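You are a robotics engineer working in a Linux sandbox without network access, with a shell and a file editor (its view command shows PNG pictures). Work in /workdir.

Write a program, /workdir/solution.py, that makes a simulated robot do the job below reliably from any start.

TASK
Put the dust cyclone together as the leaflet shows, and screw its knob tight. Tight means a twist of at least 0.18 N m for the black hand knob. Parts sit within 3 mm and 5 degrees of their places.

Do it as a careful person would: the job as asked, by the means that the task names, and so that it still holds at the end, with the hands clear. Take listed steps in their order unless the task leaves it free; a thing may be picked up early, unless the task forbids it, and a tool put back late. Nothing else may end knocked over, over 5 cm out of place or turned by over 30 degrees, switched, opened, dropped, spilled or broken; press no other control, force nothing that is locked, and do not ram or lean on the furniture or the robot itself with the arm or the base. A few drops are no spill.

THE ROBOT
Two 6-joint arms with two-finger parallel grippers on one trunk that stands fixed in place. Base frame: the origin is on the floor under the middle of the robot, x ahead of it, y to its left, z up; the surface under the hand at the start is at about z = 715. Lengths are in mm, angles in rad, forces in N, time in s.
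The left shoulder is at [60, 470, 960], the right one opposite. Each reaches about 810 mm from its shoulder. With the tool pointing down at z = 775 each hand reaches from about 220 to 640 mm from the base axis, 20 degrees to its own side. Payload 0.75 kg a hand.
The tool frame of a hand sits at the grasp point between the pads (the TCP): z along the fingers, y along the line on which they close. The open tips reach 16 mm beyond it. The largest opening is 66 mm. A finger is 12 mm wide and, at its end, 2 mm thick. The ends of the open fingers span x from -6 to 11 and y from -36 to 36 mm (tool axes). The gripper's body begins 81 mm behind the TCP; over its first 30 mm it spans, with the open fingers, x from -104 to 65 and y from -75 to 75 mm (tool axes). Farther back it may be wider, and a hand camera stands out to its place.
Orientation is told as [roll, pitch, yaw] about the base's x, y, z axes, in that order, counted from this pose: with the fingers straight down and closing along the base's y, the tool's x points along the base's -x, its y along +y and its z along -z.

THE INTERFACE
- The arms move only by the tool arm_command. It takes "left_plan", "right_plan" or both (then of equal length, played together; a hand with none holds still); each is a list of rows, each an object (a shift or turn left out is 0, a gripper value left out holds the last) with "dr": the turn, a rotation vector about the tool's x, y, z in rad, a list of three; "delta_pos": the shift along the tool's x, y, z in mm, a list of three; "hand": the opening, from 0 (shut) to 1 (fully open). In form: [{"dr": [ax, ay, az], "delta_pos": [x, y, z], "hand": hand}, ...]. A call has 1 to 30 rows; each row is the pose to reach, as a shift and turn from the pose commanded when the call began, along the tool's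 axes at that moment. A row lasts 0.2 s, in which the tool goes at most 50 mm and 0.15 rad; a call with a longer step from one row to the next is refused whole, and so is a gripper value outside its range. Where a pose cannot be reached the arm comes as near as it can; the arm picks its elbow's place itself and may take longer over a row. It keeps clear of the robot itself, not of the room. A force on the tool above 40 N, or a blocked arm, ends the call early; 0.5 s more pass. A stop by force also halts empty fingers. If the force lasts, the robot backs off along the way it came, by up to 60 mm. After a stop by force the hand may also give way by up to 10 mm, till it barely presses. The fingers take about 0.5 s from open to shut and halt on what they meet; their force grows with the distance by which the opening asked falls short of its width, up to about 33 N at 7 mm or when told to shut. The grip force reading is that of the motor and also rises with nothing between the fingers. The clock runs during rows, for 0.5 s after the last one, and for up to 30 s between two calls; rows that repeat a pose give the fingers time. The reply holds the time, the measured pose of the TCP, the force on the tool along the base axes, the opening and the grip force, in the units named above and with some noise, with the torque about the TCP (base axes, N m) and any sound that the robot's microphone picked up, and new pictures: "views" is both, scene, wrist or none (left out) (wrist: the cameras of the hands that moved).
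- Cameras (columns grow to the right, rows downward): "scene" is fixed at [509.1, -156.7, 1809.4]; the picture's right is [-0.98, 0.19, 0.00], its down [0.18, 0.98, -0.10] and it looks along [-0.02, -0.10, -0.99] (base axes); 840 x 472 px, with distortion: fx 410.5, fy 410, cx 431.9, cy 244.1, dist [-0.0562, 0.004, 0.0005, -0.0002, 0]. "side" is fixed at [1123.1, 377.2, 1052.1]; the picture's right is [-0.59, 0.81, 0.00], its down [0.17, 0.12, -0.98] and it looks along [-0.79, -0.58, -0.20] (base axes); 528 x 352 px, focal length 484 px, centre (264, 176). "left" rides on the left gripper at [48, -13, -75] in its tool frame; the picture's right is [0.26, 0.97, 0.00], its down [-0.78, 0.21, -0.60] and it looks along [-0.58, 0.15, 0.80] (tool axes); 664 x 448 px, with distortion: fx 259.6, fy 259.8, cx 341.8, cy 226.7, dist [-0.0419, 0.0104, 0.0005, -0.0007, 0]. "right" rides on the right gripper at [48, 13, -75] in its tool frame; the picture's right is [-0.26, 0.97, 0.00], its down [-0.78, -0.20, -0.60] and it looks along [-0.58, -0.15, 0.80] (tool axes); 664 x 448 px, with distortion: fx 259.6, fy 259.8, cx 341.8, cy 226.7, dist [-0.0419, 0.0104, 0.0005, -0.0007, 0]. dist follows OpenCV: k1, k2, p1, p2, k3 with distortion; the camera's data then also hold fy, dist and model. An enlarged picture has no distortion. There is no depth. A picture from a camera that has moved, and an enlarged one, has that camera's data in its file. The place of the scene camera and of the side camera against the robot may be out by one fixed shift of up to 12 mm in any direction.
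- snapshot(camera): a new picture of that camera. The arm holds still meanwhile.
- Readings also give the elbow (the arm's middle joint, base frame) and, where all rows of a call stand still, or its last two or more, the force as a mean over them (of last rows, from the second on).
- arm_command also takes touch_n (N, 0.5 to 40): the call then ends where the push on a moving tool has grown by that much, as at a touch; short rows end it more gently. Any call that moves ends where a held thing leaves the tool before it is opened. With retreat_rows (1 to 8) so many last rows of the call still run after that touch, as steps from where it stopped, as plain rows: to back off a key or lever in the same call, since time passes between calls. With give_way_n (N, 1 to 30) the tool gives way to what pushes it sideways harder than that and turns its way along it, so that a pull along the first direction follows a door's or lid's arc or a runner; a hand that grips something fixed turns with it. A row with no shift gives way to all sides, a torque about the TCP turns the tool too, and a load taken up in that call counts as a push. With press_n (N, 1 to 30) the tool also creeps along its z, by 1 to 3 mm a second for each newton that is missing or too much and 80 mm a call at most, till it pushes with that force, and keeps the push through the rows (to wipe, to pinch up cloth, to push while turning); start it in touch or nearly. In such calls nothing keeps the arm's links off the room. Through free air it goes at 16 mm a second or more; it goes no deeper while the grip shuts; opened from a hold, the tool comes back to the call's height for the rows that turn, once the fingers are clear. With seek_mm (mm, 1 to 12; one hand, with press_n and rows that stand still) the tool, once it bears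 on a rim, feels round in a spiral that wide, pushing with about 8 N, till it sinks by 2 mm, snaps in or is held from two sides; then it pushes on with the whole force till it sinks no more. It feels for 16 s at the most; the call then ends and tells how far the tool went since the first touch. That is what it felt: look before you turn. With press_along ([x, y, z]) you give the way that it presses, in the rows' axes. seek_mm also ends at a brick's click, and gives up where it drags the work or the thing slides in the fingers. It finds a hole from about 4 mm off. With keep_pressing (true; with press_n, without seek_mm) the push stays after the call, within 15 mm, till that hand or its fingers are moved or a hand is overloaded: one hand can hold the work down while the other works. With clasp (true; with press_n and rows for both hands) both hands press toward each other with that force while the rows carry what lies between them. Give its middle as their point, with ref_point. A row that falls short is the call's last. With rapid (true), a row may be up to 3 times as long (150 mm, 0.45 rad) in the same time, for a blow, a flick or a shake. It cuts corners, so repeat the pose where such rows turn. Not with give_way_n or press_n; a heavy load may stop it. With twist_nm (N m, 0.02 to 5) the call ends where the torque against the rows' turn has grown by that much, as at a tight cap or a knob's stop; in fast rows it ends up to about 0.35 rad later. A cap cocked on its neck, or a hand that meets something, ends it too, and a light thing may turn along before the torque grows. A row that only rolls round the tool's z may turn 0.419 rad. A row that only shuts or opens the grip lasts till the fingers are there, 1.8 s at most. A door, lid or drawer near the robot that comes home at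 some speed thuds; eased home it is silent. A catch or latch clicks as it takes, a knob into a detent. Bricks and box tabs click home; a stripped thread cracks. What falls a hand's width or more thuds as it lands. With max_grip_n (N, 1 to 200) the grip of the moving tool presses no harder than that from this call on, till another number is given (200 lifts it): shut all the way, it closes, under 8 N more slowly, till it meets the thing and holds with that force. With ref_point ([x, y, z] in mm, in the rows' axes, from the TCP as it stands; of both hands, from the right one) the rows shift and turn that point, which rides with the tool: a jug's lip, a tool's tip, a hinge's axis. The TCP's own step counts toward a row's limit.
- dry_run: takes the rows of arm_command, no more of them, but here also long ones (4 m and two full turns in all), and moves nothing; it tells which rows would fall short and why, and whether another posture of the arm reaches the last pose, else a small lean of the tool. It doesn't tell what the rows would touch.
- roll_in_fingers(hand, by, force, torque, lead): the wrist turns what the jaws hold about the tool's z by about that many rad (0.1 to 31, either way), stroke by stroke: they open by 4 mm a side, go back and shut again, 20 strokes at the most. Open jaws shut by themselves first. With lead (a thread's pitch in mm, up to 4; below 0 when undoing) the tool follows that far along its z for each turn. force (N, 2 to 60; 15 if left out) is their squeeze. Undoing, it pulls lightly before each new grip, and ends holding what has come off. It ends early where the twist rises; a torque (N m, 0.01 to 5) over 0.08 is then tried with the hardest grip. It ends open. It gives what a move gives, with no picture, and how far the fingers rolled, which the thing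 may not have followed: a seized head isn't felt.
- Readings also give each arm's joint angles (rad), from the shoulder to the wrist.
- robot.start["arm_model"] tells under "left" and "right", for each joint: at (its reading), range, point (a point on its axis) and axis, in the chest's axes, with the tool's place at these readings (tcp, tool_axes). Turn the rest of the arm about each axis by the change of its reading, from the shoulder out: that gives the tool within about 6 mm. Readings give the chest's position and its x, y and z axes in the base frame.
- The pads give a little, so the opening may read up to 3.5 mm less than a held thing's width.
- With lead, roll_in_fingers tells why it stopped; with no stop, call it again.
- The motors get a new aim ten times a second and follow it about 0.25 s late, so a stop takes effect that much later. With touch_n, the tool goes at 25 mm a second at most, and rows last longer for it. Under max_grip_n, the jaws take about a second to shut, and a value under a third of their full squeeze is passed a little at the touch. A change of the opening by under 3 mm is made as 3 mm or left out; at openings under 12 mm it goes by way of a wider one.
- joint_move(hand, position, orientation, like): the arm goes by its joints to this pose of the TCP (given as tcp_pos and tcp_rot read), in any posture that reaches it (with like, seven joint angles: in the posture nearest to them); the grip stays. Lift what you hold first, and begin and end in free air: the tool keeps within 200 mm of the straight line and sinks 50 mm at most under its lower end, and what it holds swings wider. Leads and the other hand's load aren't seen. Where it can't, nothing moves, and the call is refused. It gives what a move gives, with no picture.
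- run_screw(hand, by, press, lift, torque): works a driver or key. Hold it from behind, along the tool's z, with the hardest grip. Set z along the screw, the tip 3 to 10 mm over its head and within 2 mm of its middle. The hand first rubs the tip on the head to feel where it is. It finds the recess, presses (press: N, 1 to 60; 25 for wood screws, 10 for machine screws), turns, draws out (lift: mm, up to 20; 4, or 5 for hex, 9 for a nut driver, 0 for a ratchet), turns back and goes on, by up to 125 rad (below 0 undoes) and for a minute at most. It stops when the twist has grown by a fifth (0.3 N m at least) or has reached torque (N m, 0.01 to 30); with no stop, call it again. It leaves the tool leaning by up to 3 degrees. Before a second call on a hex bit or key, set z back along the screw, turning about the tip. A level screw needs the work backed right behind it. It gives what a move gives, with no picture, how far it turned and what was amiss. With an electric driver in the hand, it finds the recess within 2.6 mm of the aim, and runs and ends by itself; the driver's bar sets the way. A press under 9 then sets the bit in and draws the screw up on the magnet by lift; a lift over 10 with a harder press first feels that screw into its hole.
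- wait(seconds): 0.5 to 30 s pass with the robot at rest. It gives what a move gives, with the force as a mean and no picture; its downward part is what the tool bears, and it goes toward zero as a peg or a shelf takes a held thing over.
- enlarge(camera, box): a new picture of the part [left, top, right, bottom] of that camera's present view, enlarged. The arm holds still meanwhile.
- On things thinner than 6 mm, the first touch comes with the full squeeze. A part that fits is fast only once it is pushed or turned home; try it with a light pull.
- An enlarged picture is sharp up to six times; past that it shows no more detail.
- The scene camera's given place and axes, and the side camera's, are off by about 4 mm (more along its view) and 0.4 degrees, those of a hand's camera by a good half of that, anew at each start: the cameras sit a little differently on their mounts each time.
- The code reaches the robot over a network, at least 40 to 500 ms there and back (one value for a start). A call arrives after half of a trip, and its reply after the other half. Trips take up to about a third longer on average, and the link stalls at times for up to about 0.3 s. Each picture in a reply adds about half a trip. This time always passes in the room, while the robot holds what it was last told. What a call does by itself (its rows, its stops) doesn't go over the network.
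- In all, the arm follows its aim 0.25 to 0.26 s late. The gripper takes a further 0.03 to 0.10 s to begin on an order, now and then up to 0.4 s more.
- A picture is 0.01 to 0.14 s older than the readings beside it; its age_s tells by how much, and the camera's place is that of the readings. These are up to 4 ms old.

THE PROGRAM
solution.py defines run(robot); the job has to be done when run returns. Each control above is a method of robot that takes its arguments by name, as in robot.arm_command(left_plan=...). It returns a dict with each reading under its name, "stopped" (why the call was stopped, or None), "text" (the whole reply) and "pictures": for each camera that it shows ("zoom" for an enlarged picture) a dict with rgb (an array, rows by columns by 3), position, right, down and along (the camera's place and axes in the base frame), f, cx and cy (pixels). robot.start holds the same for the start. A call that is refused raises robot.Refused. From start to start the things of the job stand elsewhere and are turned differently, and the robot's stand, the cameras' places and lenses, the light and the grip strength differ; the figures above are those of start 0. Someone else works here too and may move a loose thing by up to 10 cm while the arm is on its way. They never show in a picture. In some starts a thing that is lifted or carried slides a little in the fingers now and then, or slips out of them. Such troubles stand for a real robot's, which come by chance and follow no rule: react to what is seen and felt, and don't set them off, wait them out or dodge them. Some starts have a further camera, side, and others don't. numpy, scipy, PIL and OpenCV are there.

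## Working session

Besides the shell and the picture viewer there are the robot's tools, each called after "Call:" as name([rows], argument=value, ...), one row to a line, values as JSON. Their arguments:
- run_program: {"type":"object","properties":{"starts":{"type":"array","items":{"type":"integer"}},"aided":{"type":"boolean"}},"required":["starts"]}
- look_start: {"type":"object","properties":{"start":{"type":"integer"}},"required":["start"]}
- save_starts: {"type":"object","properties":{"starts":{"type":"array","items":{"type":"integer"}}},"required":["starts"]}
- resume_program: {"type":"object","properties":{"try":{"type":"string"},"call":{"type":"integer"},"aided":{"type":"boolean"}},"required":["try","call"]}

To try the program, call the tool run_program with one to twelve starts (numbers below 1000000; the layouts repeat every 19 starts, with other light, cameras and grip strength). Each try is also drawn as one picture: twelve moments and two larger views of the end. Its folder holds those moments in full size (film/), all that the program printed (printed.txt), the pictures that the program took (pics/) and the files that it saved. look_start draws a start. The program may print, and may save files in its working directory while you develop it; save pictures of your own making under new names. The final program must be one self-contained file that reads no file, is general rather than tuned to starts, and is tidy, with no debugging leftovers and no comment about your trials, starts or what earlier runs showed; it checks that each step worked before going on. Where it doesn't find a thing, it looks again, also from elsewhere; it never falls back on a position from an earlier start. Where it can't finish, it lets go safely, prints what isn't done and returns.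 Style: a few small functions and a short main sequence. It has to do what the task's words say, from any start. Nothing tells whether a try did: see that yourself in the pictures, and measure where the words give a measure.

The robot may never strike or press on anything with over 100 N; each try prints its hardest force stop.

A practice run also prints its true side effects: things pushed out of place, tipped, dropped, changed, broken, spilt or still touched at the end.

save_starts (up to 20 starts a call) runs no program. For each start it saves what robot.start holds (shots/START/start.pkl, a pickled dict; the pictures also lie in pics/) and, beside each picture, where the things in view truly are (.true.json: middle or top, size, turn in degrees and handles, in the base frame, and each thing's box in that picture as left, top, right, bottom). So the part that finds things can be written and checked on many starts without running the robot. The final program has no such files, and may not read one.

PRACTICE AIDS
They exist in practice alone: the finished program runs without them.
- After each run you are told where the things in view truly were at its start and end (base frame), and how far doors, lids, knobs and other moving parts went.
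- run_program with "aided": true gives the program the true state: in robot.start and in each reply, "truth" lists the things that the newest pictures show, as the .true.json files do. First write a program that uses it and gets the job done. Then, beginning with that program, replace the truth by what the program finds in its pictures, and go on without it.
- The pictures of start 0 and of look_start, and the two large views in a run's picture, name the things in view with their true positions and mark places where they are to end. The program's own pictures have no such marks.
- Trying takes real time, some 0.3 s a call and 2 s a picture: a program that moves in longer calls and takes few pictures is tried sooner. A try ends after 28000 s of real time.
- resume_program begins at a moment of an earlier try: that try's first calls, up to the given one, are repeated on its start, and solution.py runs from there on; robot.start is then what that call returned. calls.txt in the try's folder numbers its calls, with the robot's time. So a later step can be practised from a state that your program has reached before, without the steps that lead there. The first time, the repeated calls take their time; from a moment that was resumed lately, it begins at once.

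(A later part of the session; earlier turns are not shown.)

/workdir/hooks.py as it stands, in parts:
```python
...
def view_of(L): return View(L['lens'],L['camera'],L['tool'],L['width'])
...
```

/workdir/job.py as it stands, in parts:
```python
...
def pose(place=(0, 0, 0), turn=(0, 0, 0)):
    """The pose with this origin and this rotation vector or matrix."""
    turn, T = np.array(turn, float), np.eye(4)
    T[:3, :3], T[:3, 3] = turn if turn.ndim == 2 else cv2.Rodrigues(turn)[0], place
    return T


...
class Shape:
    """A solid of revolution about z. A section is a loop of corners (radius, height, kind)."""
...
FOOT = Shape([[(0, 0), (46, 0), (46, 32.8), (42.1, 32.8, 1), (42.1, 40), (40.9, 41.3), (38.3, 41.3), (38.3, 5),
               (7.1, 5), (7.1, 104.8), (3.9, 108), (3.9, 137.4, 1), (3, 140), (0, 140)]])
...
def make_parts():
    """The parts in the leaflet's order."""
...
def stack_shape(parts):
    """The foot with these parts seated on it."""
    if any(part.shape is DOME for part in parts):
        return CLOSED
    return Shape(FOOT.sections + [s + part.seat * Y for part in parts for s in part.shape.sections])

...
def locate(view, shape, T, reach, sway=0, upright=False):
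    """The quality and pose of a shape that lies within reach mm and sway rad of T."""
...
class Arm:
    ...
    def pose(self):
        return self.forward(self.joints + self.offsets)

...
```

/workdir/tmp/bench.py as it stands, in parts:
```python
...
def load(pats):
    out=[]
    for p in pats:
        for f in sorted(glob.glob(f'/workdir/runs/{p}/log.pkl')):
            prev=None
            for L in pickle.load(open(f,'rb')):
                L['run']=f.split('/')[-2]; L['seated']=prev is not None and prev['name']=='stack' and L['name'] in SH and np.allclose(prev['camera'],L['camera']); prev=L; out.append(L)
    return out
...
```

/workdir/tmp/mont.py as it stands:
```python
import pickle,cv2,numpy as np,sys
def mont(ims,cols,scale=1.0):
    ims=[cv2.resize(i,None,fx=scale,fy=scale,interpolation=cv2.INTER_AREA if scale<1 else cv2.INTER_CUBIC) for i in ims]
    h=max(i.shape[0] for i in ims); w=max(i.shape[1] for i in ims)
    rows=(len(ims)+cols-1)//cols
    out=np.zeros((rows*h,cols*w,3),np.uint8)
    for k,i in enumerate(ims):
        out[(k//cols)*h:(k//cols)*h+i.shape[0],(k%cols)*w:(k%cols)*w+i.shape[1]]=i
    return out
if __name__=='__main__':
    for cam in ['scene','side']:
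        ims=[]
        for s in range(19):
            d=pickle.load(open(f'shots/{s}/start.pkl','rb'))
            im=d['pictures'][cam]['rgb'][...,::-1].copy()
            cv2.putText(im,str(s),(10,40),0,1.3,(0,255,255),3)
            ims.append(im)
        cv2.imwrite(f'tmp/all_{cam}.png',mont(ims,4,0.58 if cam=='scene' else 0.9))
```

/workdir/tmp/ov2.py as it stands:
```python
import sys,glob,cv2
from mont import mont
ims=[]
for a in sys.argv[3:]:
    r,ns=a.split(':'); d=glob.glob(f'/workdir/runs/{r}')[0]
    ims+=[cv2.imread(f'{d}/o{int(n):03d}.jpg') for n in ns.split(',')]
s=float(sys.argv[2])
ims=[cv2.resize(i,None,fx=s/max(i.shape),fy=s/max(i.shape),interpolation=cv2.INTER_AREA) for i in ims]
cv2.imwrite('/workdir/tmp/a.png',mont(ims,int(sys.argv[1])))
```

View /workdir/tmp/a.png

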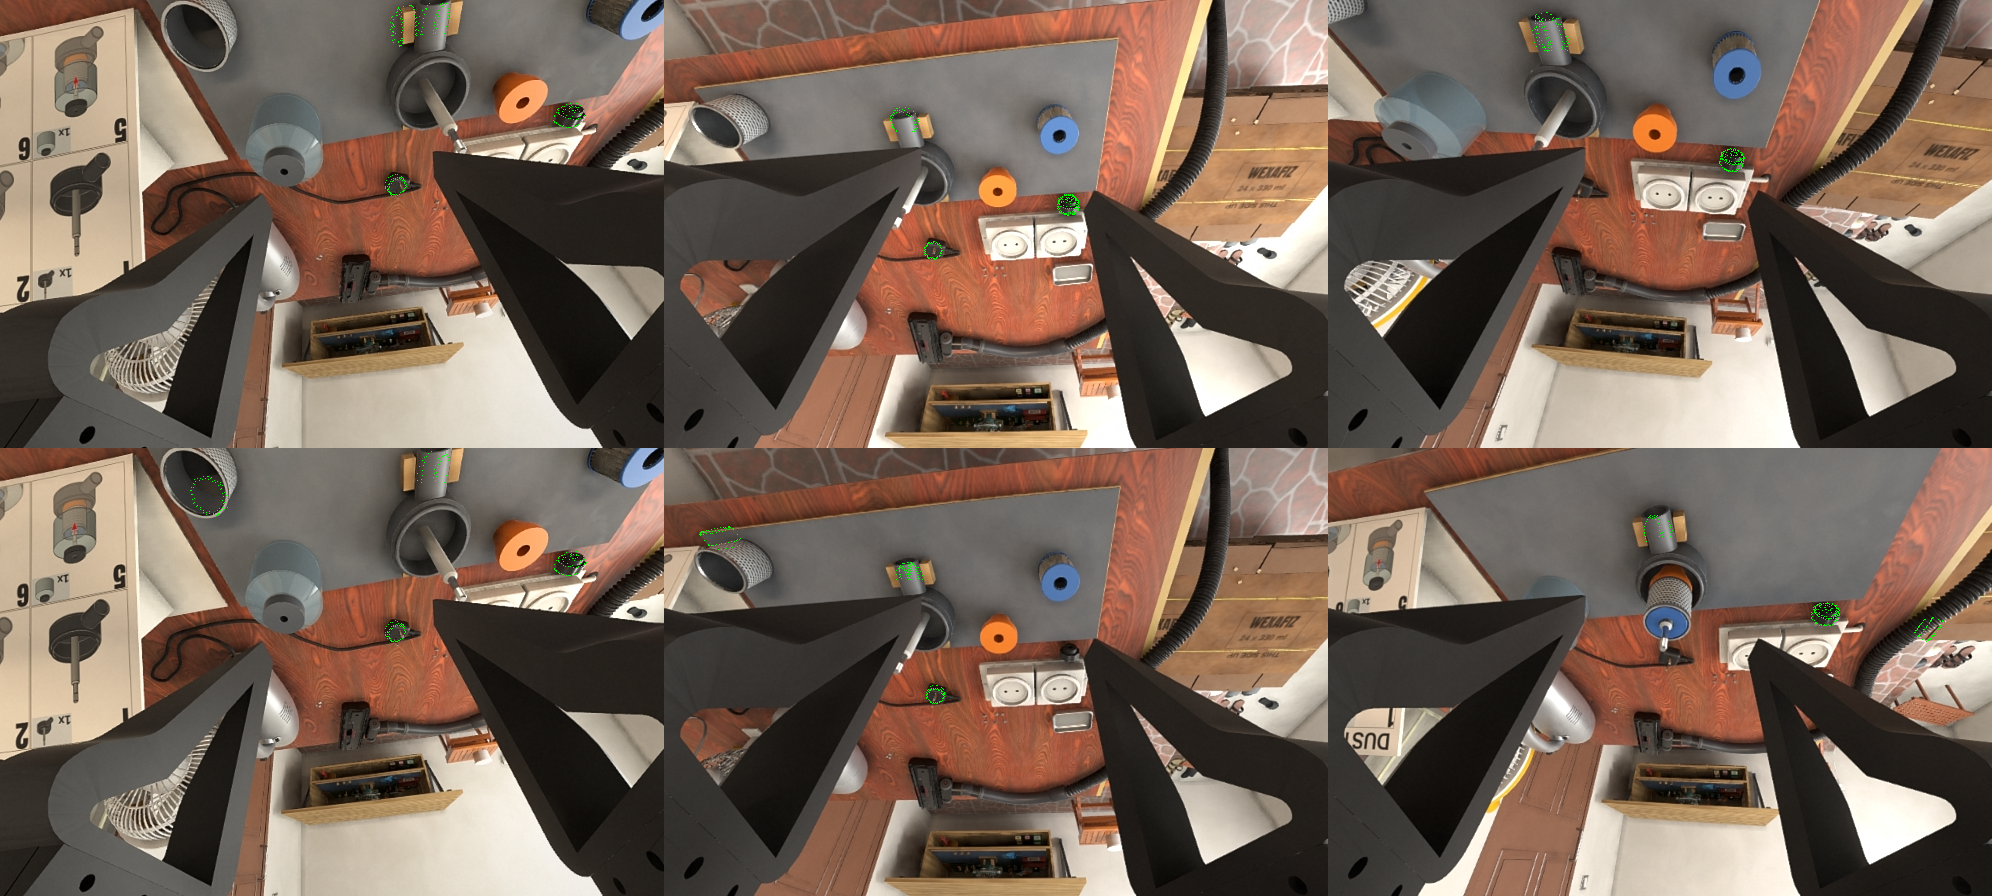

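```bash
cd /workdir && cat > tmp/c3.py <<'E'
import sys,pickle,glob; sys.path.insert(0,'/workdir')
from job import *
import hooks
from mont import mont
np.set_printoptions(suppress=True,precision=1)
ps=make_parts()
F=[(0, 0), (46, 0), (46, 32.8), (42.1, 32.8, 1), (42.1, 40), (40.9, 41.3,1), (38.3, 41.3), (38.3, 5,1),
               (7.1, 5,1), (7.1, 104.8), (3.9, 108,1), (3.9, 137.4, 1), (3, 140), (0, 140)]
def core(r): return [(7.1,49,1),(r,49,1),(r,100.7),(7.1,100.7,1)]
V={3:[stack_shape(ps[:2]),Shape(FOOT.sections+[core(23.5)]),Shape([F,core(23.5)])],4:[stack_shape(ps[:3]),Shape(FOOT.sections+[core(27)]),Shape([F,core(27)])]}
for f in sorted(glob.glob('runs/02[1-5]*/log.pkl')):
    for l in pickle.load(open(f,'rb')):
        if l['name']=='stack' and l.get('sections') in V and abs(l['T0'][2,3]-726)<4:
            v=hooks.view_of(l); out=[]
            for s in V[l['sections']]:
                q,T=locate(v,s,pose(l['T0'][:3,3]),8,upright=True); out.append(f'{q:.2f} {T[:3,3]-l["T"][:3,3]}')
            print(f[5:17],l['n'],l['sections'],f"{l['q']:.2f}",out)
E
python3 tmp/c3.py
```

```text
021_start19/ 41 3 0.48 ['0.48 [-0.   0.   0.1]', '0.56 [ 0.  -0.1 -0.4]', '0.57 [-0.1  0.1 -0.2]']
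021_start19/ 44 3 0.49 ['0.49 [ 0.  -0.   0.2]', '0.58 [ 0.1 -0.  -0.4]', '0.61 [ 0.1  0.  -0.4]']
021_start19/ 52 3 0.47 ['0.48 [ 0.  -0.  -0.1]', '0.55 [ 0.1 -0.1 -0.4]', '0.56 [-0.   0.  -0.3]']
021_start19/ 54 4 0.56 ['0.58 [0. 0. 0.]', '0.53 [-0.2 -0.3  0.4]', '0.62 [-0.8 -0.9  1.4]']
021_start19/ 58 4 0.55 ['0.57 [-0. -0.  0.]', '0.62 [-0.8 -0.8  1.3]', '0.65 [-0.8 -0.8  1.3]']
021_start19/ 65 4 0.18 ['0.21 [-1.  -0.2 -8. ]', '0.26 [-2.1 -1.2 -6.6]', '0.25 [-2.1 -1.2 -6.5]']
021_start19/ 66 4 0.24 ['0.21 [ 21.2   5.8 -15.3]', '0.27 [ 21.2   5.8 -15. ]', '0.29 [ 21.1   5.8 -14.9]']
021_start19/ 67 4 0.19 ['0.15 [-4.  10.6 -5. ]', '0.17 [-6.1  3.8 -1.5]', '0.17 [ -3.7  18.  -11.9]']
021_start19/ 68 4 0.16 ['0.15 [ -2.  -14.    5.8]', '0.18 [ -2.1 -14.2   6.3]', '0.17 [ -2.1 -10.5   3. ]']
021_start19/ 69 4 0.20 ['0.19 [-6.  -8.8 -0.1]', '0.20 [12.8  7.1 -6.8]', '0.19 [ 2.5 -0.2  4.1]']
021_start19/ 70 4 0.26 ['0.26 [ 6.8  3.4 -2.7]', '0.32 [25.4 18.2 -9.4]', '0.31 [25.4 18.3 -9.4]']
021_start19/ 71 4 0.25 ['0.15 [ 13.9  -6.4 -15. ]', '0.16 [ 19.9   5.8 -13.4]', '0.16 [ 20.7   6.2 -10.6]']
021_start19/ 72 4 0.22 ['0.19 [  8.2   1.2 -10. ]', '0.19 [2.2 1.3 0.8]', '0.19 [ 2.5  1.4 -0.8]']
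021_start19/ 73 4 0.17 ['0.15 [ 1.3 14.7 -9.2]', '0.15 [ 0.5  4.2 -2.8]', '0.16 [ 1.  16.8 -7.1]']
021_start19/ 74 4 0.28 ['0.28 [ 6.1  5.4 -8.3]', '0.30 [ 4.3  3.6 -1.9]', '0.34 [ 4.1  3.4 -1.6]']
021_start19/ 75 4 0.22 ['0.18 [-8.6 -1.3  8.8]', '0.20 [-6.1  4.7 17.8]', '0.22 [-1.6  8.1  4.9]']
021_start19/ 76 4 0.21 ['0.18 [ 15.9   8.3 -11.8]', '0.20 [ 15.7   8.8 -12.3]', '0.19 [12.7  5.5 -7.3]']
021_start19/ 77 4 0.15 ['0.14 [-9.5  2.3 -0.4]', '0.14 [-12.7   5.1  -0.8]', '0.14 [-14.8  -1.   14.3]']
021_start19/ 78 4 0.22 ['0.20 [ 12.1  -6.4 -14. ]', '0.27 [ 20.4 -18.1  -8.4]', '0.28 [ 21.1 -18.6  -9.5]']
021_start19/ 79 4 0.19 ['0.20 [-0.5 -3.9  0.2]', '0.20 [ 2.  -2.9  0.6]', '0.23 [-2.2 -3.7  2.4]']
021_start19/ 80 4 0.17 ['0.14 [ 4.9  2.6 -9.7]', '0.15 [-0.2  5.3 -2.4]', '0.17 [  6.5   1.8 -13.8]']
021_start19/ 81 4 0.20 ['0.19 [  3.4  -6.3 -10.1]', '0.21 [ 4.2 -6.3 -6. ]', '0.20 [ 2.3 -9.1 -4.2]']
021_start19/ 82 4 0.20 ['0.19 [  2.2 -14.6  -3.6]', '0.19 [-0.1 -9.6 -0.1]', '0.19 [  7.8 -17.5  -6.1]']
021_start19/ 83 4 0.21 ['0.17 [ 18.3   2.4 -11.3]', '0.21 [12.1 -0.4 -0.2]', '0.21 [10.   1.4 -0.6]']
021_start19/ 84 4 0.20 ['0.19 [11.8 -8.2 -5.6]', '0.19 [16.9 -7.  -8.5]', '0.21 [15.8 -7.3 -7.7]']
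021_start19/ 85 4 0.25 ['0.28 [ 2.7 -1.9  0.2]', '0.30 [ 3.8 -2.5 -2.2]', '0.34 [ 3.8 -2.5 -2.2]']
021_start22/ 46 3 0.43 ['0.44 [-0.  -0.1 -0. ]', '0.50 [ 0.  -0.2 -0.2]', '0.48 [-0.  -0.1  0.1]']
021_start22/ 54 3 0.43 ['0.43 [-0.  0. -0.]', '0.47 [ 0.1 -0.2 -0.4]', '0.46 [ 0.2 -0.2 -0.6]']
021_start22/ 56 4 0.50 ['0.45 [ 0. -0. -0.]', '0.37 [0.1 0.  0.2]', '0.38 [-0.   0.   0.3]']
021_start22/ 66 4 0.23 ['0.18 [-0.  -0.   1.8]', '0.20 [ 0.6 -0.7  0.1]', '0.26 [ 0.5 -0.7 -3.7]']
021_start22/ 67 4 0.33 ['0.25 [-10.1  -8.4  -2.4]', '0.26 [-7.9 -7.1 -4.5]', '0.29 [ -6.3 -12.3  -1.6]']
021_start25/ 40 3 0.62 ['0.60 [0. 0. 0.]', '0.60 [-0.  -0.  -0.3]', '0.65 [ 0.   0.  -0.4]']
022_start22/ 1 4 0.50 ['0.42 [ 1.4 -0.3 -2.8]', '0.36 [-0.   0.   0.3]', '0.36 [ 1.4 -1.8 -6.2]']
025_start25/ 38 3 0.48 ['0.49 [-0. -0.  0.]', '0.52 [ 0.  -0.6 -0.2]', '0.51 [ 0.1 -0.6 -0.2]']
025_start25/ 46 4 0.39 ['0.36 [ 0.  0. -0.]', '0.49 [-0.4 -0.8 -0.3]', '0.54 [-0.   0.3  1.3]']
025_start25/ 47 4 0.52 ['0.52 [ 0.7  0.5 -0.6]', '0.57 [ 0.7  0.4 -0.7]', '0.62 [ 0.6  0.5 -0.6]']
025_start25/ 48 4 0.17 ['0.18 [-14.4  -6.5  13.8]', '0.22 [11.4 10.4  5.6]', '0.24 [11.6 10.5  5.6]']
025_start25/ 49 4 0.13 ['0.09 [ 1.2 -0.2  2.3]', '0.09 [ 1.7 -3.1  9.5]', '0.10 [ 2.5 -3.1  8.4]']
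025_start25/ 50 4 0.18 ['0.17 [  7.1 -12.   -5.1]', '0.19 [-10.3  -1.7   6.5]', '0.17 [-10.4  -1.8   6.6]']
025_start25/ 51 4 0.21 ['0.18 [ 1.4  1.3 -4.4]', '0.17 [-6.7 -1.9  3.4]', '0.18 [-9.3 -3.   7. ]']
025_start25/ 52 4 0.20 ['0.18 [-11.3  -4.9  13.9]', '0.18 [ 1.5  3.4 -1. ]', '0.18 [-5.7 -0.1  9.2]']
025_start25/ 53 4 0.19 ['0.18 [-11.1 -10.5  10.1]', '0.18 [-11.3 -10.6  10.4]', '0.19 [ -5.5 -10.7   5.8]']
025_start25/ 54 4 0.16 ['0.16 [-11.1  16.8  -4.9]', '0.17 [-12.7  13.    4.8]', '0.18 [-11.3  22.6  -8.8]']
025_start25/ 55 4 0.21 ['0.19 [ 0.1  0.1 -7.3]', '0.19 [-6.8  0.3 -7.2]', '0.18 [-6.7  0.4 -7.4]']
025_start25/ 56 4 0.20 ['0.18 [-1.  -0.8  4.4]', '0.18 [14.6  0.9 -7.8]', '0.18 [13.3  0.8 -5.8]']
025_start25/ 57 4 0.17 ['0.15 [ 14.9 -13.5 -18.7]', '0.15 [ 17.5 -10.2 -17.6]', '0.15 [13.2 -4.6 -8.6]']
025_start25/ 58 4 0.15 ['0.14 [-9.7  0.5 14.7]', '0.14 [3.8 1.2 1.6]', '0.15 [3.6 1.  2.1]']
025_start25/ 59 4 0.19 ['0.19 [-10.7  -2.6  13.9]', '0.20 [-7.9 -1.3 10.2]', '0.22 [-4.2 -0.8  3. ]']
025_start25/ 60 4 0.22 ['0.19 [-12.3  -4.1  12.7]', '0.19 [ 15.7 -12.2  -1.1]', '0.21 [ 5.7 -1.1  7. ]']
025_start25/ 61 4 0.18 ['0.16 [ 6.3 -3.7 -8.5]', '0.16 [-2.   0.  -1.9]', '0.17 [ 10.6  -2.6 -14.5]']
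025_start25/ 62 4 0.14 ['0.13 [-1.1 -7.6  7.7]', '0.13 [ -0.6 -19.5  12.8]', '0.13 [-3.7 -9.2  9.2]']
025_start25/ 63 4 0.51 ['0.53 [ 0.6  0.1 -0.5]', '0.58 [ 0.6  0.  -0.7]', '0.61 [ 0.5  0.1 -0.5]']
025_start25/ 64 4 0.20 ['0.21 [ 19.5   5.7 -12. ]', '0.23 [ 19.2   5.3 -11.7]', '0.24 [ 19.3   5.4 -11.7]']
025_start25/ 65 4 0.19 ['0.18 [7.1 0.1 7.9]', '0.21 [6.7 0.1 8.4]', '0.23 [6.9 0.2 8.2]']
025_start25/ 66 4 0.21 ['0.15 [-15.2  -7.   13.9]', '0.15 [-13.1 -10.9  12.1]', '0.15 [ -8.4 -13.7   4.9]']
025_start25/ 67 4 0.24 ['0.20 [-2.8  1.2  4.3]', '0.20 [11.8  2.1  3.3]', '0.21 [11.8  2.1  3.5]']
025_start25/ 68 4 0.23 ['0.18 [-3.5 -7.4  7. ]', '0.20 [-8.2 -5.2 16.3]', '0.21 [-8.3 -5.2 16.1]']
025_start25/ 69 4 0.12 ['0.11 [1.8 5.6 9.7]', '0.14 [ 4.2 -2.2  9.6]', '0.14 [ 4.2  5.  14.3]']
025_start25/ 70 4 0.16 ['0.14 [10.2  8.5 -8.1]', '0.14 [15.6  4.3 -3.3]', '0.17 [11.5  1.2  2.1]']
025_start25/ 71 4 0.18 ['0.17 [-7.5  4.6  4.6]', '0.20 [ 3.4 -0.1 -1.1]', '0.21 [-10.4   4.3   2.1]']
025_start25/ 72 4 0.13 ['0.13 [-2.6 -8.6  8.4]', '0.14 [-3.9 -4.5  6.2]', '0.15 [-4.9 -2.3  2.7]']
025_start25/ 73 4 0.19 ['0.16 [ 10.5   3.2 -10.1]', '0.17 [-1.3  6.8 -1.1]', '0.16 [ 7.3 12.6 -5.4]']
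025_start25/ 74 4 0.16 ['0.15 [31.6 16.9 -8.4]', '0.15 [22.8  6.3 -6. ]', '0.18 [14.8  9.9  3. ]']
025_start25/ 75 4 0.49 ['0.47 [0.4 1.  0.6]', '0.56 [ 0.5  1.  -0.1]', '0.53 [0.5 1.  0. ]']
025_start25/ 76 4 0.21 ['0.19 [-9.9  4.  13.5]', '0.19 [-4.3  5.8  2.9]', '0.21 [-10.    4.   13.5]']
025_start25/ 77 4 0.23 ['0.23 [-0.5 -2.8  2.5]', '0.25 [-1.  -2.1  3.6]', '0.25 [-0.9 -2.3  3.2]']
025_start25/ 78 4 0.18 ['0.17 [ 1.1 -0.2 -0.2]', '0.18 [ 2.2 -3.3  1. ]', '0.18 [ 2.7 -4.1  0. ]']
025_start25/ 79 4 0.22 ['0.19 [  3.4   2.  -10.3]', '0.19 [-4.5 -2.6  0.9]', '0.20 [-4.5 -2.6  1. ]']
025_start25/ 80 4 0.20 ['0.18 [ 1.9  0.4 -2.2]', '0.18 [ 3.3 -1.8 -4.3]', '0.17 [ 0.3 -2.1 -4. ]']
025_start25/ 81 4 0.18 ['0.18 [-13.7 -17.3   4.9]', '0.18 [ -4.8 -11.2   4.7]', '0.19 [-1.2 -8.7  0.7]']
025_start25/ 82 4 0.20 ['0.17 [-4.1 -7.9  3. ]', '0.15 [ -9.7 -20.    8.8]', '0.16 [ -9.7 -20.    8.7]']
025_start25/ 83 4 0.54 ['0.54 [ 0.6  0.4 -0.4]', '0.58 [ 0.5  0.3 -0.5]', '0.60 [ 0.5  0.4 -0.4]']
025_start25/ 84 4 0.40 ['0.35 [-0. -0.  0.]', '0.52 [-0.7 -1.   0.1]', '0.50 [-0.7 -1.1  0.1]']
025_start25/ 85 4 0.51 ['0.52 [ 0.7  0.5 -0.5]', '0.58 [ 0.7  0.5 -0.7]', '0.63 [ 0.7  0.5 -0.6]']
025_start25/ 86 4 0.13 ['0.09 [-1.4  0.4 10.9]', '0.09 [ 4.4 -3.7 -4.1]', '0.09 [ 4.6 -3.6 -4.8]']
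025_start25/ 87 4 0.20 ['0.16 [-11.2  -3.1   8. ]', '0.20 [10.8  8.   3.1]', '0.23 [5.9 7.4 9.4]']
025_start25/ 88 4 0.17 ['0.16 [ 0.2  0.3 -7.2]', '0.16 [-1.7 -1.8 -4.6]', '0.15 [-0.3  3.5  0.3]']
025_start25/ 89 4 0.22 ['0.18 [-7.3 -1.3  8. ]', '0.18 [-2.5  0.5 -1.7]', '0.18 [-2.3  0.6 -2.1]']
025_start25/ 90 4 0.20 ['0.17 [ 3.6 -2.9 -1. ]', '0.19 [ 7.3  5.5 -6.9]', '0.18 [-3.  -0.4  9.2]']
025_start25/ 91 4 0.20 ['0.20 [-4.  -2.   4.8]', '0.20 [-7.8 -4.2  9.4]', '0.20 [-0.8 -0.4  1.2]']
025_start25/ 92 4 0.15 ['0.12 [ 1.9  1.4 -2.1]', '0.11 [-11.    0.4  11.7]', '0.13 [-8.4 -3.7  1.1]']
025_start25/ 93 4 0.21 ['0.18 [ 3.3  1.5 -2. ]', '0.18 [-1.8  0.7  8. ]', '0.18 [10.1  1.2 -7.7]']
025_start25/ 94 4 0.22 ['0.18 [ -8.8 -16.8   6.8]', '0.17 [-19.6 -14.6   5. ]', '0.19 [-24.1 -19.9  17.1]']
025_start25/ 95 4 0.17 ['0.15 [-1.2 -0.8 -0.2]', '0.15 [ 16.4  -8.4 -20.3]', '0.15 [  3.1 -13.1 -12.9]']
025_start25/ 96 4 0.15 ['0.13 [-6.5 -0.9 12.6]', '0.14 [0.3 4.2 6.8]', '0.15 [0.3 6.7 7.2]']
025_start25/ 97 4 0.20 ['0.19 [-4.3 -0.4  4.7]', '0.21 [-5.6  1.4  1.8]', '0.23 [-5.   2.4  5.3]']
025_start25/ 98 4 0.21 ['0.19 [ 3.2 -0.7 -3.6]', '0.21 [21.5 -8.6 -7.2]', '0.21 [14.7 -5.9  1. ]']
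025_start25/ 99 4 0.20 ['0.16 [-11.9   6.8  13.1]', '0.16 [-14.4   8.3  20.4]', '0.16 [-11.7  17.1  13.9]']
025_start25/ 100 4 0.14 ['0.13 [-0.3 -3.9  4.5]', '0.14 [-0.  -3.3  3.6]', '0.14 [ -0.  -10.9   7. ]']
025_start25/ 101 4 0.52 ['0.53 [ 0.6  0.2 -0.4]', '0.57 [ 0.6  0.  -0.7]', '0.62 [ 0.5  0.1 -0.5]']
025_start25/ 102 4 0.19 ['0.19 [-9.  -0.5  5.4]', '0.22 [-3.1 -7.   9.7]', '0.26 [ 4.4 -1.4  1. ]']
025_start25/ 103 4 0.19 ['0.18 [23.9 -1.3 -4.9]', '0.19 [25.1 -0.4 -5.9]', '0.23 [22.5 -1.2 -3.2]']
025_start25/ 104 4 0.17 ['0.13 [-11.5  14.7  16.1]', '0.13 [-23.6  18.   17. ]', '0.14 [-23.2  18.3  16.6]']
025_start25/ 105 4 0.21 ['0.19 [ 7.6 -0.2 -4.9]', '0.21 [ 19.6 -13.4  -4. ]', '0.22 [ 16.3 -12.5  -0.5]']
025_start25/ 106 4 0.25 ['0.20 [ 4.8  1.2 -3.4]', '0.21 [ 8.8  0.3 -2.1]', '0.23 [12.7 -1.7 -9.7]']
025_start25/ 107 4 0.15 ['0.15 [-4.3 -3.3  5.1]', '0.15 [-1.5 -1.6  1.2]', '0.17 [ 8.4 -3.9  6.4]']
025_start25/ 108 4 0.14 ['0.12 [ -2.6 -16.8 -20. ]', '0.12 [ -0.5 -22.  -16.6]', '0.14 [ -0.6 -10.3  -4.2]']
025_start25/ 109 4 0.19 ['0.19 [  5.4 -11.8  -6. ]', '0.19 [ 14.6  -8.8 -21.4]', '0.22 [  9.4  -8.7 -16.2]']
025_start25/ 110 4 0.15 ['0.15 [15.9 13.  -2.7]', '0.18 [21.4 18.  -4.3]', '0.19 [23.2 19.1 -5.3]']
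025_start25/ 111 4 0.13 ['0.13 [ 1.8  5.3 -6.7]', '0.14 [-2.1 -1.1  3.6]', '0.15 [-1.7  7.  -6.1]']
025_start25/ 112 4 0.23 ['0.18 [-17.5  -0.7  12.6]', '0.17 [-18.3  -0.8  14.2]', '0.18 [-14.   -1.6   9.5]']
025_start25/ 113 4 0.49 ['0.45 [0.4 1.  0.6]', '0.53 [ 0.5  1.1 -0.2]', '0.50 [-0.   0.9  0.7]']
025_start25/ 114 4 0.21 ['0.21 [ 0.4  0.  -0.1]', '0.24 [ 8.4 -4.1 -5.6]', '0.23 [ 2.  -2.2 -2.2]']
025_start25/ 115 4 0.21 ['0.19 [-7.6  4.   6.2]', '0.20 [-7.4  4.1  5.7]', '0.21 [-6.5  6.7  3.8]']
025_start25/ 116 4 0.18 ['0.17 [-1.3  0.1  5.6]', '0.16 [-1.7  0.2  8.7]', '0.17 [-0.9  0.3  7.9]']
025_start25/ 117 4 0.21 ['0.18 [-4.9 -0.6  1.6]', '0.18 [-4.7 -3.   3.6]', '0.18 [-13.1  -8.   11.6]']
025_start25/ 118 4 0.21 ['0.19 [ 4.4 -0.  -4.4]', '0.19 [-17.4  -7.5  13.8]', '0.18 [-1.9 -2.9  1.2]']
025_start25/ 119 4 0.17 ['0.19 [-7.4 -8.9 -1.7]', '0.18 [11.7 -4.3 -9.6]', '0.19 [-2.8 -7.1  2.9]']
025_start25/ 120 4 0.19 ['0.17 [0.3 6.1 1.4]', '0.16 [-9.6  7.9 13.6]', '0.18 [-9.   4.5  8.3]']
025_start25/ 121 4 0.54 ['0.54 [ 0.5  0.4 -0.2]', '0.58 [ 0.5  0.3 -0.5]', '0.60 [ 0.5  0.3 -0.5]']
025_start25/ 122 4 0.40 ['0.47 [-0.   0.2  1. ]', '0.53 [-0.6 -1.  -0.1]', '0.51 [-0.5 -1.  -0.1]']
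025_start25/ 123 4 0.50 ['0.52 [ 0.8  0.5 -0.7]', '0.57 [ 0.8  0.5 -0.8]', '0.60 [ 0.7  0.5 -0.8]']
025_start25/ 124 4 0.12 ['0.09 [-2.   0.5  3.6]', '0.09 [ 3.  -3.2 -8.5]', '0.10 [  4.3  -3.2 -11.9]']
025_start25/ 125 4 0.19 ['0.18 [-20.8  -1.   14.6]', '0.19 [-14.4   0.3   6.3]', '0.19 [-16.7  -0.7   9.3]']
025_start25/ 126 4 0.18 ['0.16 [-15.9   2.   11.5]', '0.19 [-10.3   0.9   1.7]', '0.18 [-12.9   1.5   4.2]']
025_start25/ 127 4 0.22 ['0.21 [20.4 18.5 -0. ]', '0.19 [23.3 20.1 -7.2]', '0.19 [15.3 14.7  5.1]']
025_start25/ 128 4 0.21 ['0.18 [0.2 0.1 1.6]', '0.19 [-1.3  3.8 -0.8]', '0.20 [-0.5  3.8 -1.8]']
025_start25/ 129 4 0.19 ['0.18 [ 5.2  3.2 -7.1]', '0.18 [0.7 0.6 0.6]', '0.19 [0.5 0.2 1.1]']
025_start25/ 130 4 0.17 ['0.15 [-10.1   4.3  -5.6]', '0.17 [-11.1   4.8  -2.7]', '0.16 [-10.6  11.4 -13.2]']
025_start25/ 131 4 0.22 ['0.18 [ -7.4 -12.2   6.8]', '0.18 [-23.8 -19.5  17.9]', '0.22 [-21.5 -14.8  14.6]']
025_start25/ 132 4 0.20 ['0.17 [-2.9  0.1  6.7]', '0.18 [-0.9 -2.4  6.8]', '0.18 [-5.6 -1.8 11.3]']
025_start25/ 133 4 0.14 ['0.13 [ 1.2 -5.  -3.9]', '0.13 [ 5.8  2.3 -9.4]', '0.14 [  6.2   2.9 -10.5]']
025_start25/ 134 4 0.19 ['0.15 [ 13.3 -12.  -20.4]', '0.14 [ 16.2  -8.5 -19. ]', '0.15 [  2.4 -13.6  -7.7]']
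025_start25/ 135 4 0.19 ['0.19 [ 3.9  2.1 -5.9]', '0.19 [ 10.8   3.4 -14.7]', '0.19 [ 2.7  2.2 -4.1]']
025_start25/ 136 4 0.22 ['0.19 [ 4.2  1.8 -4.6]', '0.21 [14.8  1.9 -4.4]', '0.22 [ 25.9   3.9 -16.3]']
025_start25/ 137 4 0.19 ['0.15 [-2.7 14.9  6.6]', '0.15 [-0.2 12.8 -1.8]', '0.17 [ 8.4 12.8  2.4]']
025_start25/ 138 4 0.14 ['0.14 [ 0.5  8.3 -7.8]', '0.14 [ 0.6 -3.7 -5.8]', '0.13 [ 3.2  8.6 -8.6]']
025_start25/ 139 4 0.51 ['0.53 [ 0.1  0.1 -0.4]', '0.58 [ 0.1 -0.  -0.6]', '0.63 [-0.   0.1 -0.4]']
025_start25/ 140 4 0.20 ['0.21 [ 20.2   5.7 -11.8]', '0.22 [ 19.9   5.6 -11.5]', '0.26 [ 23.5   6.6 -15.4]']
025_start25/ 141 4 0.20 ['0.18 [12.3  3.1  1.8]', '0.21 [11.1 -0.5  5.2]', '0.23 [10.8 -0.5  5.5]']
025_start25/ 142 4 0.18 ['0.15 [-0.2 -0.1  0.6]', '0.14 [-22.2  16.3  11.7]', '0.15 [ 6.8 -2.5 -0.6]']
025_start25/ 143 4 0.20 ['0.17 [-0.1 -0.8  3.4]', '0.20 [13.6 -2.4 -6.4]', '0.19 [ 1.4 -0.7  4.8]']
025_start25/ 144 4 0.24 ['0.19 [13.3  8.4  0.4]', '0.21 [17.9 -2.3  0.7]', '0.21 [5.  2.5 8.7]']
025_start25/ 145 4 0.16 ['0.15 [ 0.6  0.  -0.2]', '0.16 [ 1.2  3.6 -1.1]', '0.16 [13.8  1.2  0. ]']
025_start25/ 146 4 0.14 ['0.11 [ -2.4  -8.8 -10.2]', '0.13 [ -0.6 -12.3 -15.3]', '0.14 [ -0.6 -12.   -5.1]']
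025_start25/ 147 4 0.18 ['0.17 [-10.1   3.3  11.8]', '0.20 [-9.1  3.6  4.3]', '0.22 [-7.1 -0.5 13.1]']
025_start25/ 148 4 0.15 ['0.16 [23.6 14.5 -5.9]', '0.17 [19.7 16.3 -2.9]', '0.19 [20.5 16.8 -3.4]']
025_start25/ 149 4 0.14 ['0.13 [-0.8  7.5 -5. ]', '0.14 [-2.4  2.1  0.6]', '0.14 [-3.2  4.8 -3.4]']
025_start25/ 150 4 0.24 ['0.19 [0.9 0.2 1.1]', '0.17 [-13.8  -0.3  14. ]', '0.17 [-3.8  5.7 10.2]']
025_start25/ 151 4 0.49 ['0.46 [0.4 0.9 0.6]', '0.55 [ 0.5  0.9 -0.1]', '0.53 [0.4 0.9 0.1]']
025_start25/ 152 4 0.21 ['0.19 [-7.2  2.8  4.8]', '0.21 [-3.   6.6  0.4]', '0.21 [-8.8  5.1 11.4]']
025_start25/ 153 4 0.22 ['0.21 [ 0.9 -2.5  2.9]', '0.22 [  5.9 -12.1  -6.4]', '0.24 [  8.3 -14.8  -9.3]']
025_start25/ 154 4 0.17 ['0.15 [-0.2 -0.8  1.2]', '0.16 [ 5.  -3.8 -3. ]', '0.17 [  9.5  -3.  -10.9]']
025_start25/ 155 4 0.23 ['0.20 [-2.9 -1.6 -1.4]', '0.18 [-3.1 -1.7 -1.1]', '0.19 [-3.2 -1.7 -0.7]']
025_start25/ 156 4 0.21 ['0.19 [ 0.7  0.4 -0.4]', '0.19 [ 2.3 -1.4 -3.1]', '0.19 [-8.6 -3.2  5.9]']
025_start25/ 157 4 0.17 ['0.17 [-2.  -4.9  5.6]', '0.19 [ -8.8 -14.4  11. ]', '0.20 [-1.8 -9.2  8.3]']
025_start25/ 158 4 0.20 ['0.18 [ 4.9  3.3 -4.6]', '0.16 [  1.4 -11.9  -0.8]', '0.18 [  1.5 -11.8  -0.7]']
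025_start25/ 159 4 0.54 ['0.55 [ 0.5  0.4 -0.3]', '0.57 [ 0.5  0.3 -0.4]', '0.60 [ 0.5  0.4 -0.5]']
025_start25/ 160 4 0.39 ['0.35 [ 0. -0. -0.]', '0.50 [-2.  -1.6  1.2]', '0.47 [-2.2 -1.7  1.4]']
025_start25/ 161 4 0.51 ['0.52 [ 0.6  0.5 -0.3]', '0.57 [ 0.8  0.5 -0.8]', '0.60 [ 0.7  0.5 -0.8]']
025_start25/ 162 4 0.17 ['0.15 [ 3.1  1.6 -4.4]', '0.18 [ 1.   6.5 -8. ]', '0.20 [ 0.9  6.4 -8.4]']
025_start25/ 163 4 0.13 ['0.09 [-1.6 -0.   8.8]', '0.08 [ 8.9 -2.9  0.6]', '0.09 [10.1 -2.9  0.2]']
025_start25/ 164 4 0.20 ['0.16 [-0.   0.7 -2.9]', '0.15 [-5.   0.7  4.9]', '0.16 [-0.7  0.5 -2.5]']
025_start25/ 165 4 0.22 ['0.19 [17.6 18.2 10.2]', '0.19 [10.7 14.4 19.3]', '0.20 [19.5 19.3  7.7]']
025_start25/ 166 4 0.19 ['0.17 [-2.6  0.1  1.8]', '0.17 [-7.2 -0.4  5.5]', '0.20 [ 7.1  5.6 -9.7]']
025_start25/ 167 4 0.20 ['0.19 [-0.4  0.4 -0.5]', '0.18 [ 5.   4.3 -9.1]', '0.19 [-6.  -2.5  5. ]']
025_start25/ 168 4 0.17 ['0.13 [ 1.1  1.2 -1.1]', '0.13 [-8.1 -2.6 -1.2]', '0.13 [-13.4   3.6   5.2]']
025_start25/ 169 4 0.19 ['0.18 [ 1.4  0.1 -0.5]', '0.18 [ 9.2  0.1 -3.4]', '0.19 [ 9.6  0.  -4. ]']
025_start25/ 170 4 0.21 ['0.19 [-21.7 -13.4  15. ]', '0.18 [-25.2 -17.5  19.1]', '0.20 [-17.1 -11.2   2.9]']
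025_start25/ 171 4 0.17 ['0.14 [ 2.  -0.6 -2.3]', '0.15 [ 8.3 -0.5 -9.1]', '0.15 [  3.9 -13.3  -7.9]']
025_start25/ 172 4 0.15 ['0.13 [-0.6 -1.1 -2.8]', '0.14 [-4.3 -4.4  9.1]', '0.15 [ 7.8  7.6 -7. ]']
025_start25/ 173 4 0.19 ['0.20 [-4.   0.2  5.9]', '0.20 [-0.2  2.4  2. ]', '0.23 [-3.7  0.3  2.2]']
025_start25/ 174 4 0.21 ['0.19 [-14.   -1.6  16.6]', '0.20 [12.3  2.3  1.4]', '0.22 [ 4.1  1.  11.2]']
025_start25/ 175 4 0.18 ['0.16 [8.  1.4 1.3]', '0.16 [2.8 2.1 2.2]', '0.18 [ 16.8  -0.7 -11.7]']
025_start25/ 176 4 0.13 ['0.13 [-2.  -1.6  3.5]', '0.14 [ -4.7 -12.4   6.7]', '0.13 [-0.5  1.  -0.9]']
025_start25/ 177 4 0.51 ['0.54 [ 0.5  0.2 -0.3]', '0.57 [ 0.5  0.  -0.6]', '0.60 [ 0.5  0.1 -0.5]']
025_start25/ 178 4 0.19 ['0.20 [ 6.9  0.2 -0.6]', '0.24 [6.1 0.  0.2]', '0.24 [ 7.2  0.4 -1.1]']
025_start25/ 179 4 0.19 ['0.19 [15.4  2.2 -9.3]', '0.21 [ 31.3   5.3 -11. ]', '0.22 [ 35.1   5.2 -15. ]']
025_start25/ 180 4 0.18 ['0.13 [-0.8  1.2 -0.9]', '0.15 [ 1.5 -3.7 -1.6]', '0.17 [ 1.3 -3.7 -1.1]']
025_start25/ 181 4 0.21 ['0.18 [ 5.  -1.7 -3.6]', '0.21 [ 17.2 -15.   -2.7]', '0.20 [ 4.8 -7.7  1. ]']
025_start25/ 182 4 0.23 ['0.19 [12.7  6.6  1.1]', '0.20 [21.7 -4.8 -4.8]', '0.23 [11.1 -1.5 -7. ]']
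025_start25/ 183 4 0.16 ['0.14 [17.7 -0.8 -4.6]', '0.14 [12.5  2.7  1.4]', '0.17 [ 9.6 -3.8  4.1]']
025_start25/ 184 4 0.13 ['0.11 [ -2.5 -19.6 -23.1]', '0.12 [  0.4 -20.1 -12.8]', '0.14 [  0.6 -22.9 -16.4]']
025_start25/ 185 4 0.19 ['0.17 [-4.3  4.2  5.2]', '0.22 [-5.6  3.9  1.3]', '0.23 [-3.8 -2.6 11.1]']
025_start25/ 186 4 0.16 ['0.13 [ 34.2  14.3 -12.3]', '0.17 [27.  17.9 -4.8]', '0.18 [21.3 14.2 -1.1]']
025_start25/ 187 4 0.14 ['0.13 [-2.9 -2.1  2.8]', '0.14 [-3.1  1.8 -0.4]', '0.14 [-4.3 -3.3  5. ]']
025_start25/ 188 4 0.25 ['0.21 [-4.  -2.8  3. ]', '0.17 [-19.8  -3.   15.7]', '0.17 [-4.8  0.5  3.8]']
025_start25/ 189 4 0.49 ['0.47 [0.5 1.  0.4]', '0.56 [ 0.6  1.  -0.2]', '0.53 [ 0.5  1.  -0.2]']
025_start25/ 190 4 0.23 ['0.22 [ 3.9 -6.6 -6.4]', '0.24 [ 4.3 -7.1 -7.3]', '0.24 [ 4.3 -7.  -7.2]']
025_start25/ 191 4 0.21 ['0.19 [ 5.   4.8 -4.8]', '0.22 [ 3.7  7.7 -8.7]', '0.22 [-0.8  8.3 -0.4]']
025_start25/ 192 4 0.18 ['0.15 [ 2.9  0.5 -4.1]', '0.16 [ 2.3 -6.8  0.2]', '0.16 [ 2.4 -6.8  0.2]']
025_start25/ 193 4 0.23 ['0.20 [-3.  -3.3 -0.1]', '0.19 [-3.5 -3.6  0.6]', '0.19 [-5.  -4.4  4.1]']
025_start25/ 194 4 0.20 ['0.18 [ 1.2  0.5 -0. ]', '0.17 [-0.4 -3.2  0.5]', '0.18 [-13.4  -6.4  10.4]']
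025_start25/ 195 4 0.18 ['0.17 [-1.9 -0.7  2.2]', '0.17 [ -8.9 -14.6  11.7]', '0.19 [ -9.5 -15.1  12.2]']
025_start25/ 196 4 0.21 ['0.18 [ 2.9  0.1 -3.2]', '0.16 [ 14.3   3.  -13.8]', '0.17 [ 14.    2.7 -13.5]']
025_start25/ 197 4 0.54 ['0.54 [ 0.5  0.3 -0.6]', '0.58 [ 0.5  0.3 -0.6]', '0.61 [ 0.4  0.4 -0.7]']
025_start25/ 198 4 0.44 ['0.39 [-1.  -1.5 -0.5]', '0.49 [-0.7 -1.3 -0.9]', '0.48 [-0.7 -1.3 -0.9]']
025_start25/ 203 4 0.46 ['0.38 [ 0.  -0.1 -1.1]', '0.51 [-0.6 -1.1 -1.1]', '0.57 [0.1 0.  0.2]']
025_start28/ 91 3 0.49 ['0.47 [-0. -0.  0.]', '0.54 [ 0. -0.  0.]', '0.54 [ 0.1 -0.   0. ]']
025_start28/ 98 4 0.47 ['0.50 [0. 0. 0.]', '0.47 [-0.9  1.  -1.1]', '0.53 [0.2 0.1 0. ]']
025_start32/ 65 3 0.45 ['0.48 [ 0. -0.  0.]', '0.60 [-0.1 -0.  -0.5]', '0.56 [-0.1 -0.1 -0.3]']
025_start32/ 73 4 0.48 ['0.50 [0. 0. 0.]', '0.49 [-0.1 -0.1 -0.2]', '0.48 [-0.  -0.1  0.1]']
025_start35/ 60 3 0.50 ['0.50 [ 0.  -0.   0.3]', '0.51 [-0.  -0.  -0.5]', '0.54 [ 0.   0.  -0.3]']
025_start35/ 67 4 0.42 ['0.40 [ 0.1  0.1 -0.3]', '0.47 [-0.4 -1.   0.8]', '0.42 [-0.7 -1.2  1.4]']
025_start35/ 68 4 0.58 ['0.58 [ 0.2  0.2 -0.5]', '0.58 [ 0.4 -0.  -0.9]', '0.62 [ 0.1  0.1 -0.5]']
025_start35/ 69 4 0.43 ['0.42 [ 0.   0.  -0.1]', '0.46 [-0.4 -0.9  0.7]', '0.41 [-0.8 -1.   1.3]']
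025_start37/ 65 3 0.55 ['0.55 [0. 0. 0.]', '0.52 [ 0.2 -0.2 -0.7]', '0.55 [ 0.2 -0.1 -0.6]']
025_start37/ 73 4 0.46 ['0.47 [-0.  0. -0.]', '0.47 [ 0.7 -0.9 -0.9]', '0.55 [-0.   0.   0.3]']
```

```bash
cd /workdir && for r in 25 32 37; do echo == $r; grep -E "^(stroke|knob at|lean)|(recog|locate) (knob|stack)" runs/025_start$r/out.txt | tail -26 | grep -E "^(knob at|lean)|stack|recog knob" | sed 's/moved.*in tool/in tool/' | cut -c1-120 | awk 'NR<=5||/knob at/||NR>14'; done; cat runs/027_start28/solution.py | head -60
```

```text
== 25
  [217] locate stack q=0.57 at [473.3  33.7 725.6] tilt [0. 0.] in tool [  5.6  -0.3 187. ] 0.2s
  [218] recog knob q=0.66 at [472.9  33.3 860. ] tilt [ 0.3 -1. ] in tool [-0.9  1.5 51.1] 0.2s
  [219] recog knob q=0.77 at [474.8  33.2 860.2] tilt [0.2 0.1] in tool [-1.7 -0.8 53.5] 0.2s
lean 3.7242256683503285
  [220] recog knob q=0.69 at [473.1  35.3 859.8] tilt [-0.1  0.1] in tool [-2.2  1.  16.5] 0.2s
knob at [  2.1  -5.6 126.7]
== 32
  [87] locate stack q=0.71 at [374.9 -70.5 725.2] tilt [ 0. -0.] in tool [ -0.8   2.1 183.5] 0.2s
  [88] recog knob q=0.63 at [375.9 -70.  859.7] tilt [ 0.1 -0.8] in tool [-0.3  1.1 46.9] 0.2s
  [89] recog knob q=0.67 at [374.8 -70.4 859.7] tilt [0.2 0.5] in tool [-0.7  1.1 46.9] 0.2s
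lean 0.0
  [90] recog knob q=0.70 at [375.1 -71.  860.1] tilt [0.1 0.6] in tool [-0.7 -0.1 15.7] 0.2s
knob at [  0.9  -5.4 127.3]
== 37
  [92] locate stack q=0.68 at [422.1  29.8 728.8] tilt [-0.  0.] in tool [  1.   -1.4 187.9] 0.2s
  [93] recog knob q=0.76 at [421.3  31.4 863.5] tilt [-0.4 -0.3] in tool [-0.5 -2.3 52.8] 0.4s
  [94] recog knob q=0.76 at [422.8  31.  863.3] tilt [-0.1  0.6] in tool [-0.7  1.4 49.9] 0.2s
lean 0.0
  [95] recog knob q=0.71 at [422.4  32.1 863.7] tilt [-0.8  0.4] in tool [-0.6 -1.3 15.3] 0.2s
knob at [  0.7  -2.7 127.3]
import sys,traceback; sys.path.insert(0,'/workdir')
import hooks,job
from job import *
def run(robot):
    sys.stdout=open('out.txt','w',buffering=1)
    hooks.install()
    try:
        J=hooks.restore(robot,'025_start28/cp_378.pkl'); knob=J.parts[4]
        J.let_go()
        arm=J.use(J.arms[1])
        for reach,speed in ((597,.4),(597,.2),(590,.4),(583,.4),(570,.4)):
            job.REACH=reach
            tool=from_above(arm,apply(knob.pose,45*Z)); print('lean',180-np.degrees(lean(tool)),arm.stretch(tool),speed)
            arm.travel(tool,CARRY); arm.move(tool,1)
            print('   start',arm.pose[:3,3]-tool[:3,3],'aim-q',np.degrees(arm.aim-arm.joints).round(2).tolist())
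            arm.read(robot.wait(seconds=1.5)); print('   wait',arm.pose[:3,3]-tool[:3,3])
            for a in [-2.6,0,2.6,0,-2.6,2.6,0]:
                arm.roll(a,speed)
                print('R',a,'tcp',arm.pose[:3,3]-tool[:3,3],'q',np.degrees(arm.joints).round(2).tolist(),arm.reply['clock'])
        print(arm.reply['text'])
    except Exception as e:
        traceback.print_exc(file=sys.stdout); print(repr(e),file=sys.__stdout__)
    finally: hooks.save()
```

```bash
cd /workdir && grep -E "^(stroke|knob at|lean|Try)|(recog|locate) (knob|stack)" runs/025_start28/out.txt | sed 's/moved.*in tool/in tool/' | cut -c1-125 | awk '/\[11[2-9]\]|\[12[0-4]\]/||(/^(stroke|lean)/&&n++<4)'; cd tmp; python3 ov2.py 4 400 025_start28:113,120,121,123
```

```text
  [112] locate stack q=0.56 at [479.6 -24.4 730.5] tilt [0. 0.] in tool [  3.9   1.6 176.3] 0.2s
  [113] recog knob q=0.64 at [478.7 -25.6 862.1] tilt [ 0.2 -0.1] in tool [ 0.3  1.3 49.2] 0.2s
  [114] recog knob q=0.75 at [476.8 -26.  864.3] tilt [-0.   0.2] in tool [-1.6 -3.5 37. ] 0.2s
lean 6.3025357464390765
  [115] recog knob q=0.74 at [475.  -28.5 860.9] tilt [-0.1  0. ] in tool [-5.5  2.6 22. ] 0.2s
stroke False [ -5.5  -2.8 130.4] 0.1 j 2.59 0.16 0.08 [0.5, -1.0, -0.3] 32.2
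  [116] recog knob q=0.72 at [472.1 -32.9 860. ] tilt [-0.  -0.1] in tool [-10.4   6.2  24.6] 0.2s
stroke True [ -9.5  -6.2 129.4] 0.1 j 1.64 -0.08 0.12 [-5.7, -5.2, -1.6] 0.0
  [117] recog knob q=0.23 at [472.9 -40.2 864.4] tilt [-1.7 -3.3] in tool [-8.7 12.3 15.1] 0.2s
  [118] locate knob q=0.15 at [490.4 -19.7 870. ] tilt [-3.2  4.6] in tool [ 20.9 -10.4  40. ] 0.2s
  [119] locate knob q=0.42 at [492.1 -27.8 869.4] tilt [ 4.3 -4.6] in tool [-21.8 -17.3  92. ] 0.2s
  [120] recog knob q=0.70 at [496.7 -24.5 864.4] tilt [ 8.5 -2.8] in tool [-25.5 -18.4  98.5] 3.0s
  [121] recog knob q=0.35 at [487.4 -31.3 875. ] tilt [-2.  -5.6] in tool [-18.  -16.3  84.9] 3.5s
  [122] recog knob q=0.30 at [469.2  -1.8 905.4] tilt [-0.1 -0. ] in tool [-35.7  17.2  58.7] 0.2s
  [123] recog knob q=0.00 at [471.5 -30.7 937.8] tilt [0. 0.] in tool [-26.8  -4.4  22. ] 0.1s
  [124] recog knob q=0.00 at [470.9 -31.2 958.1] tilt [0. 0.] in tool [-32.2  -4.3   2.3] 0.1s
```

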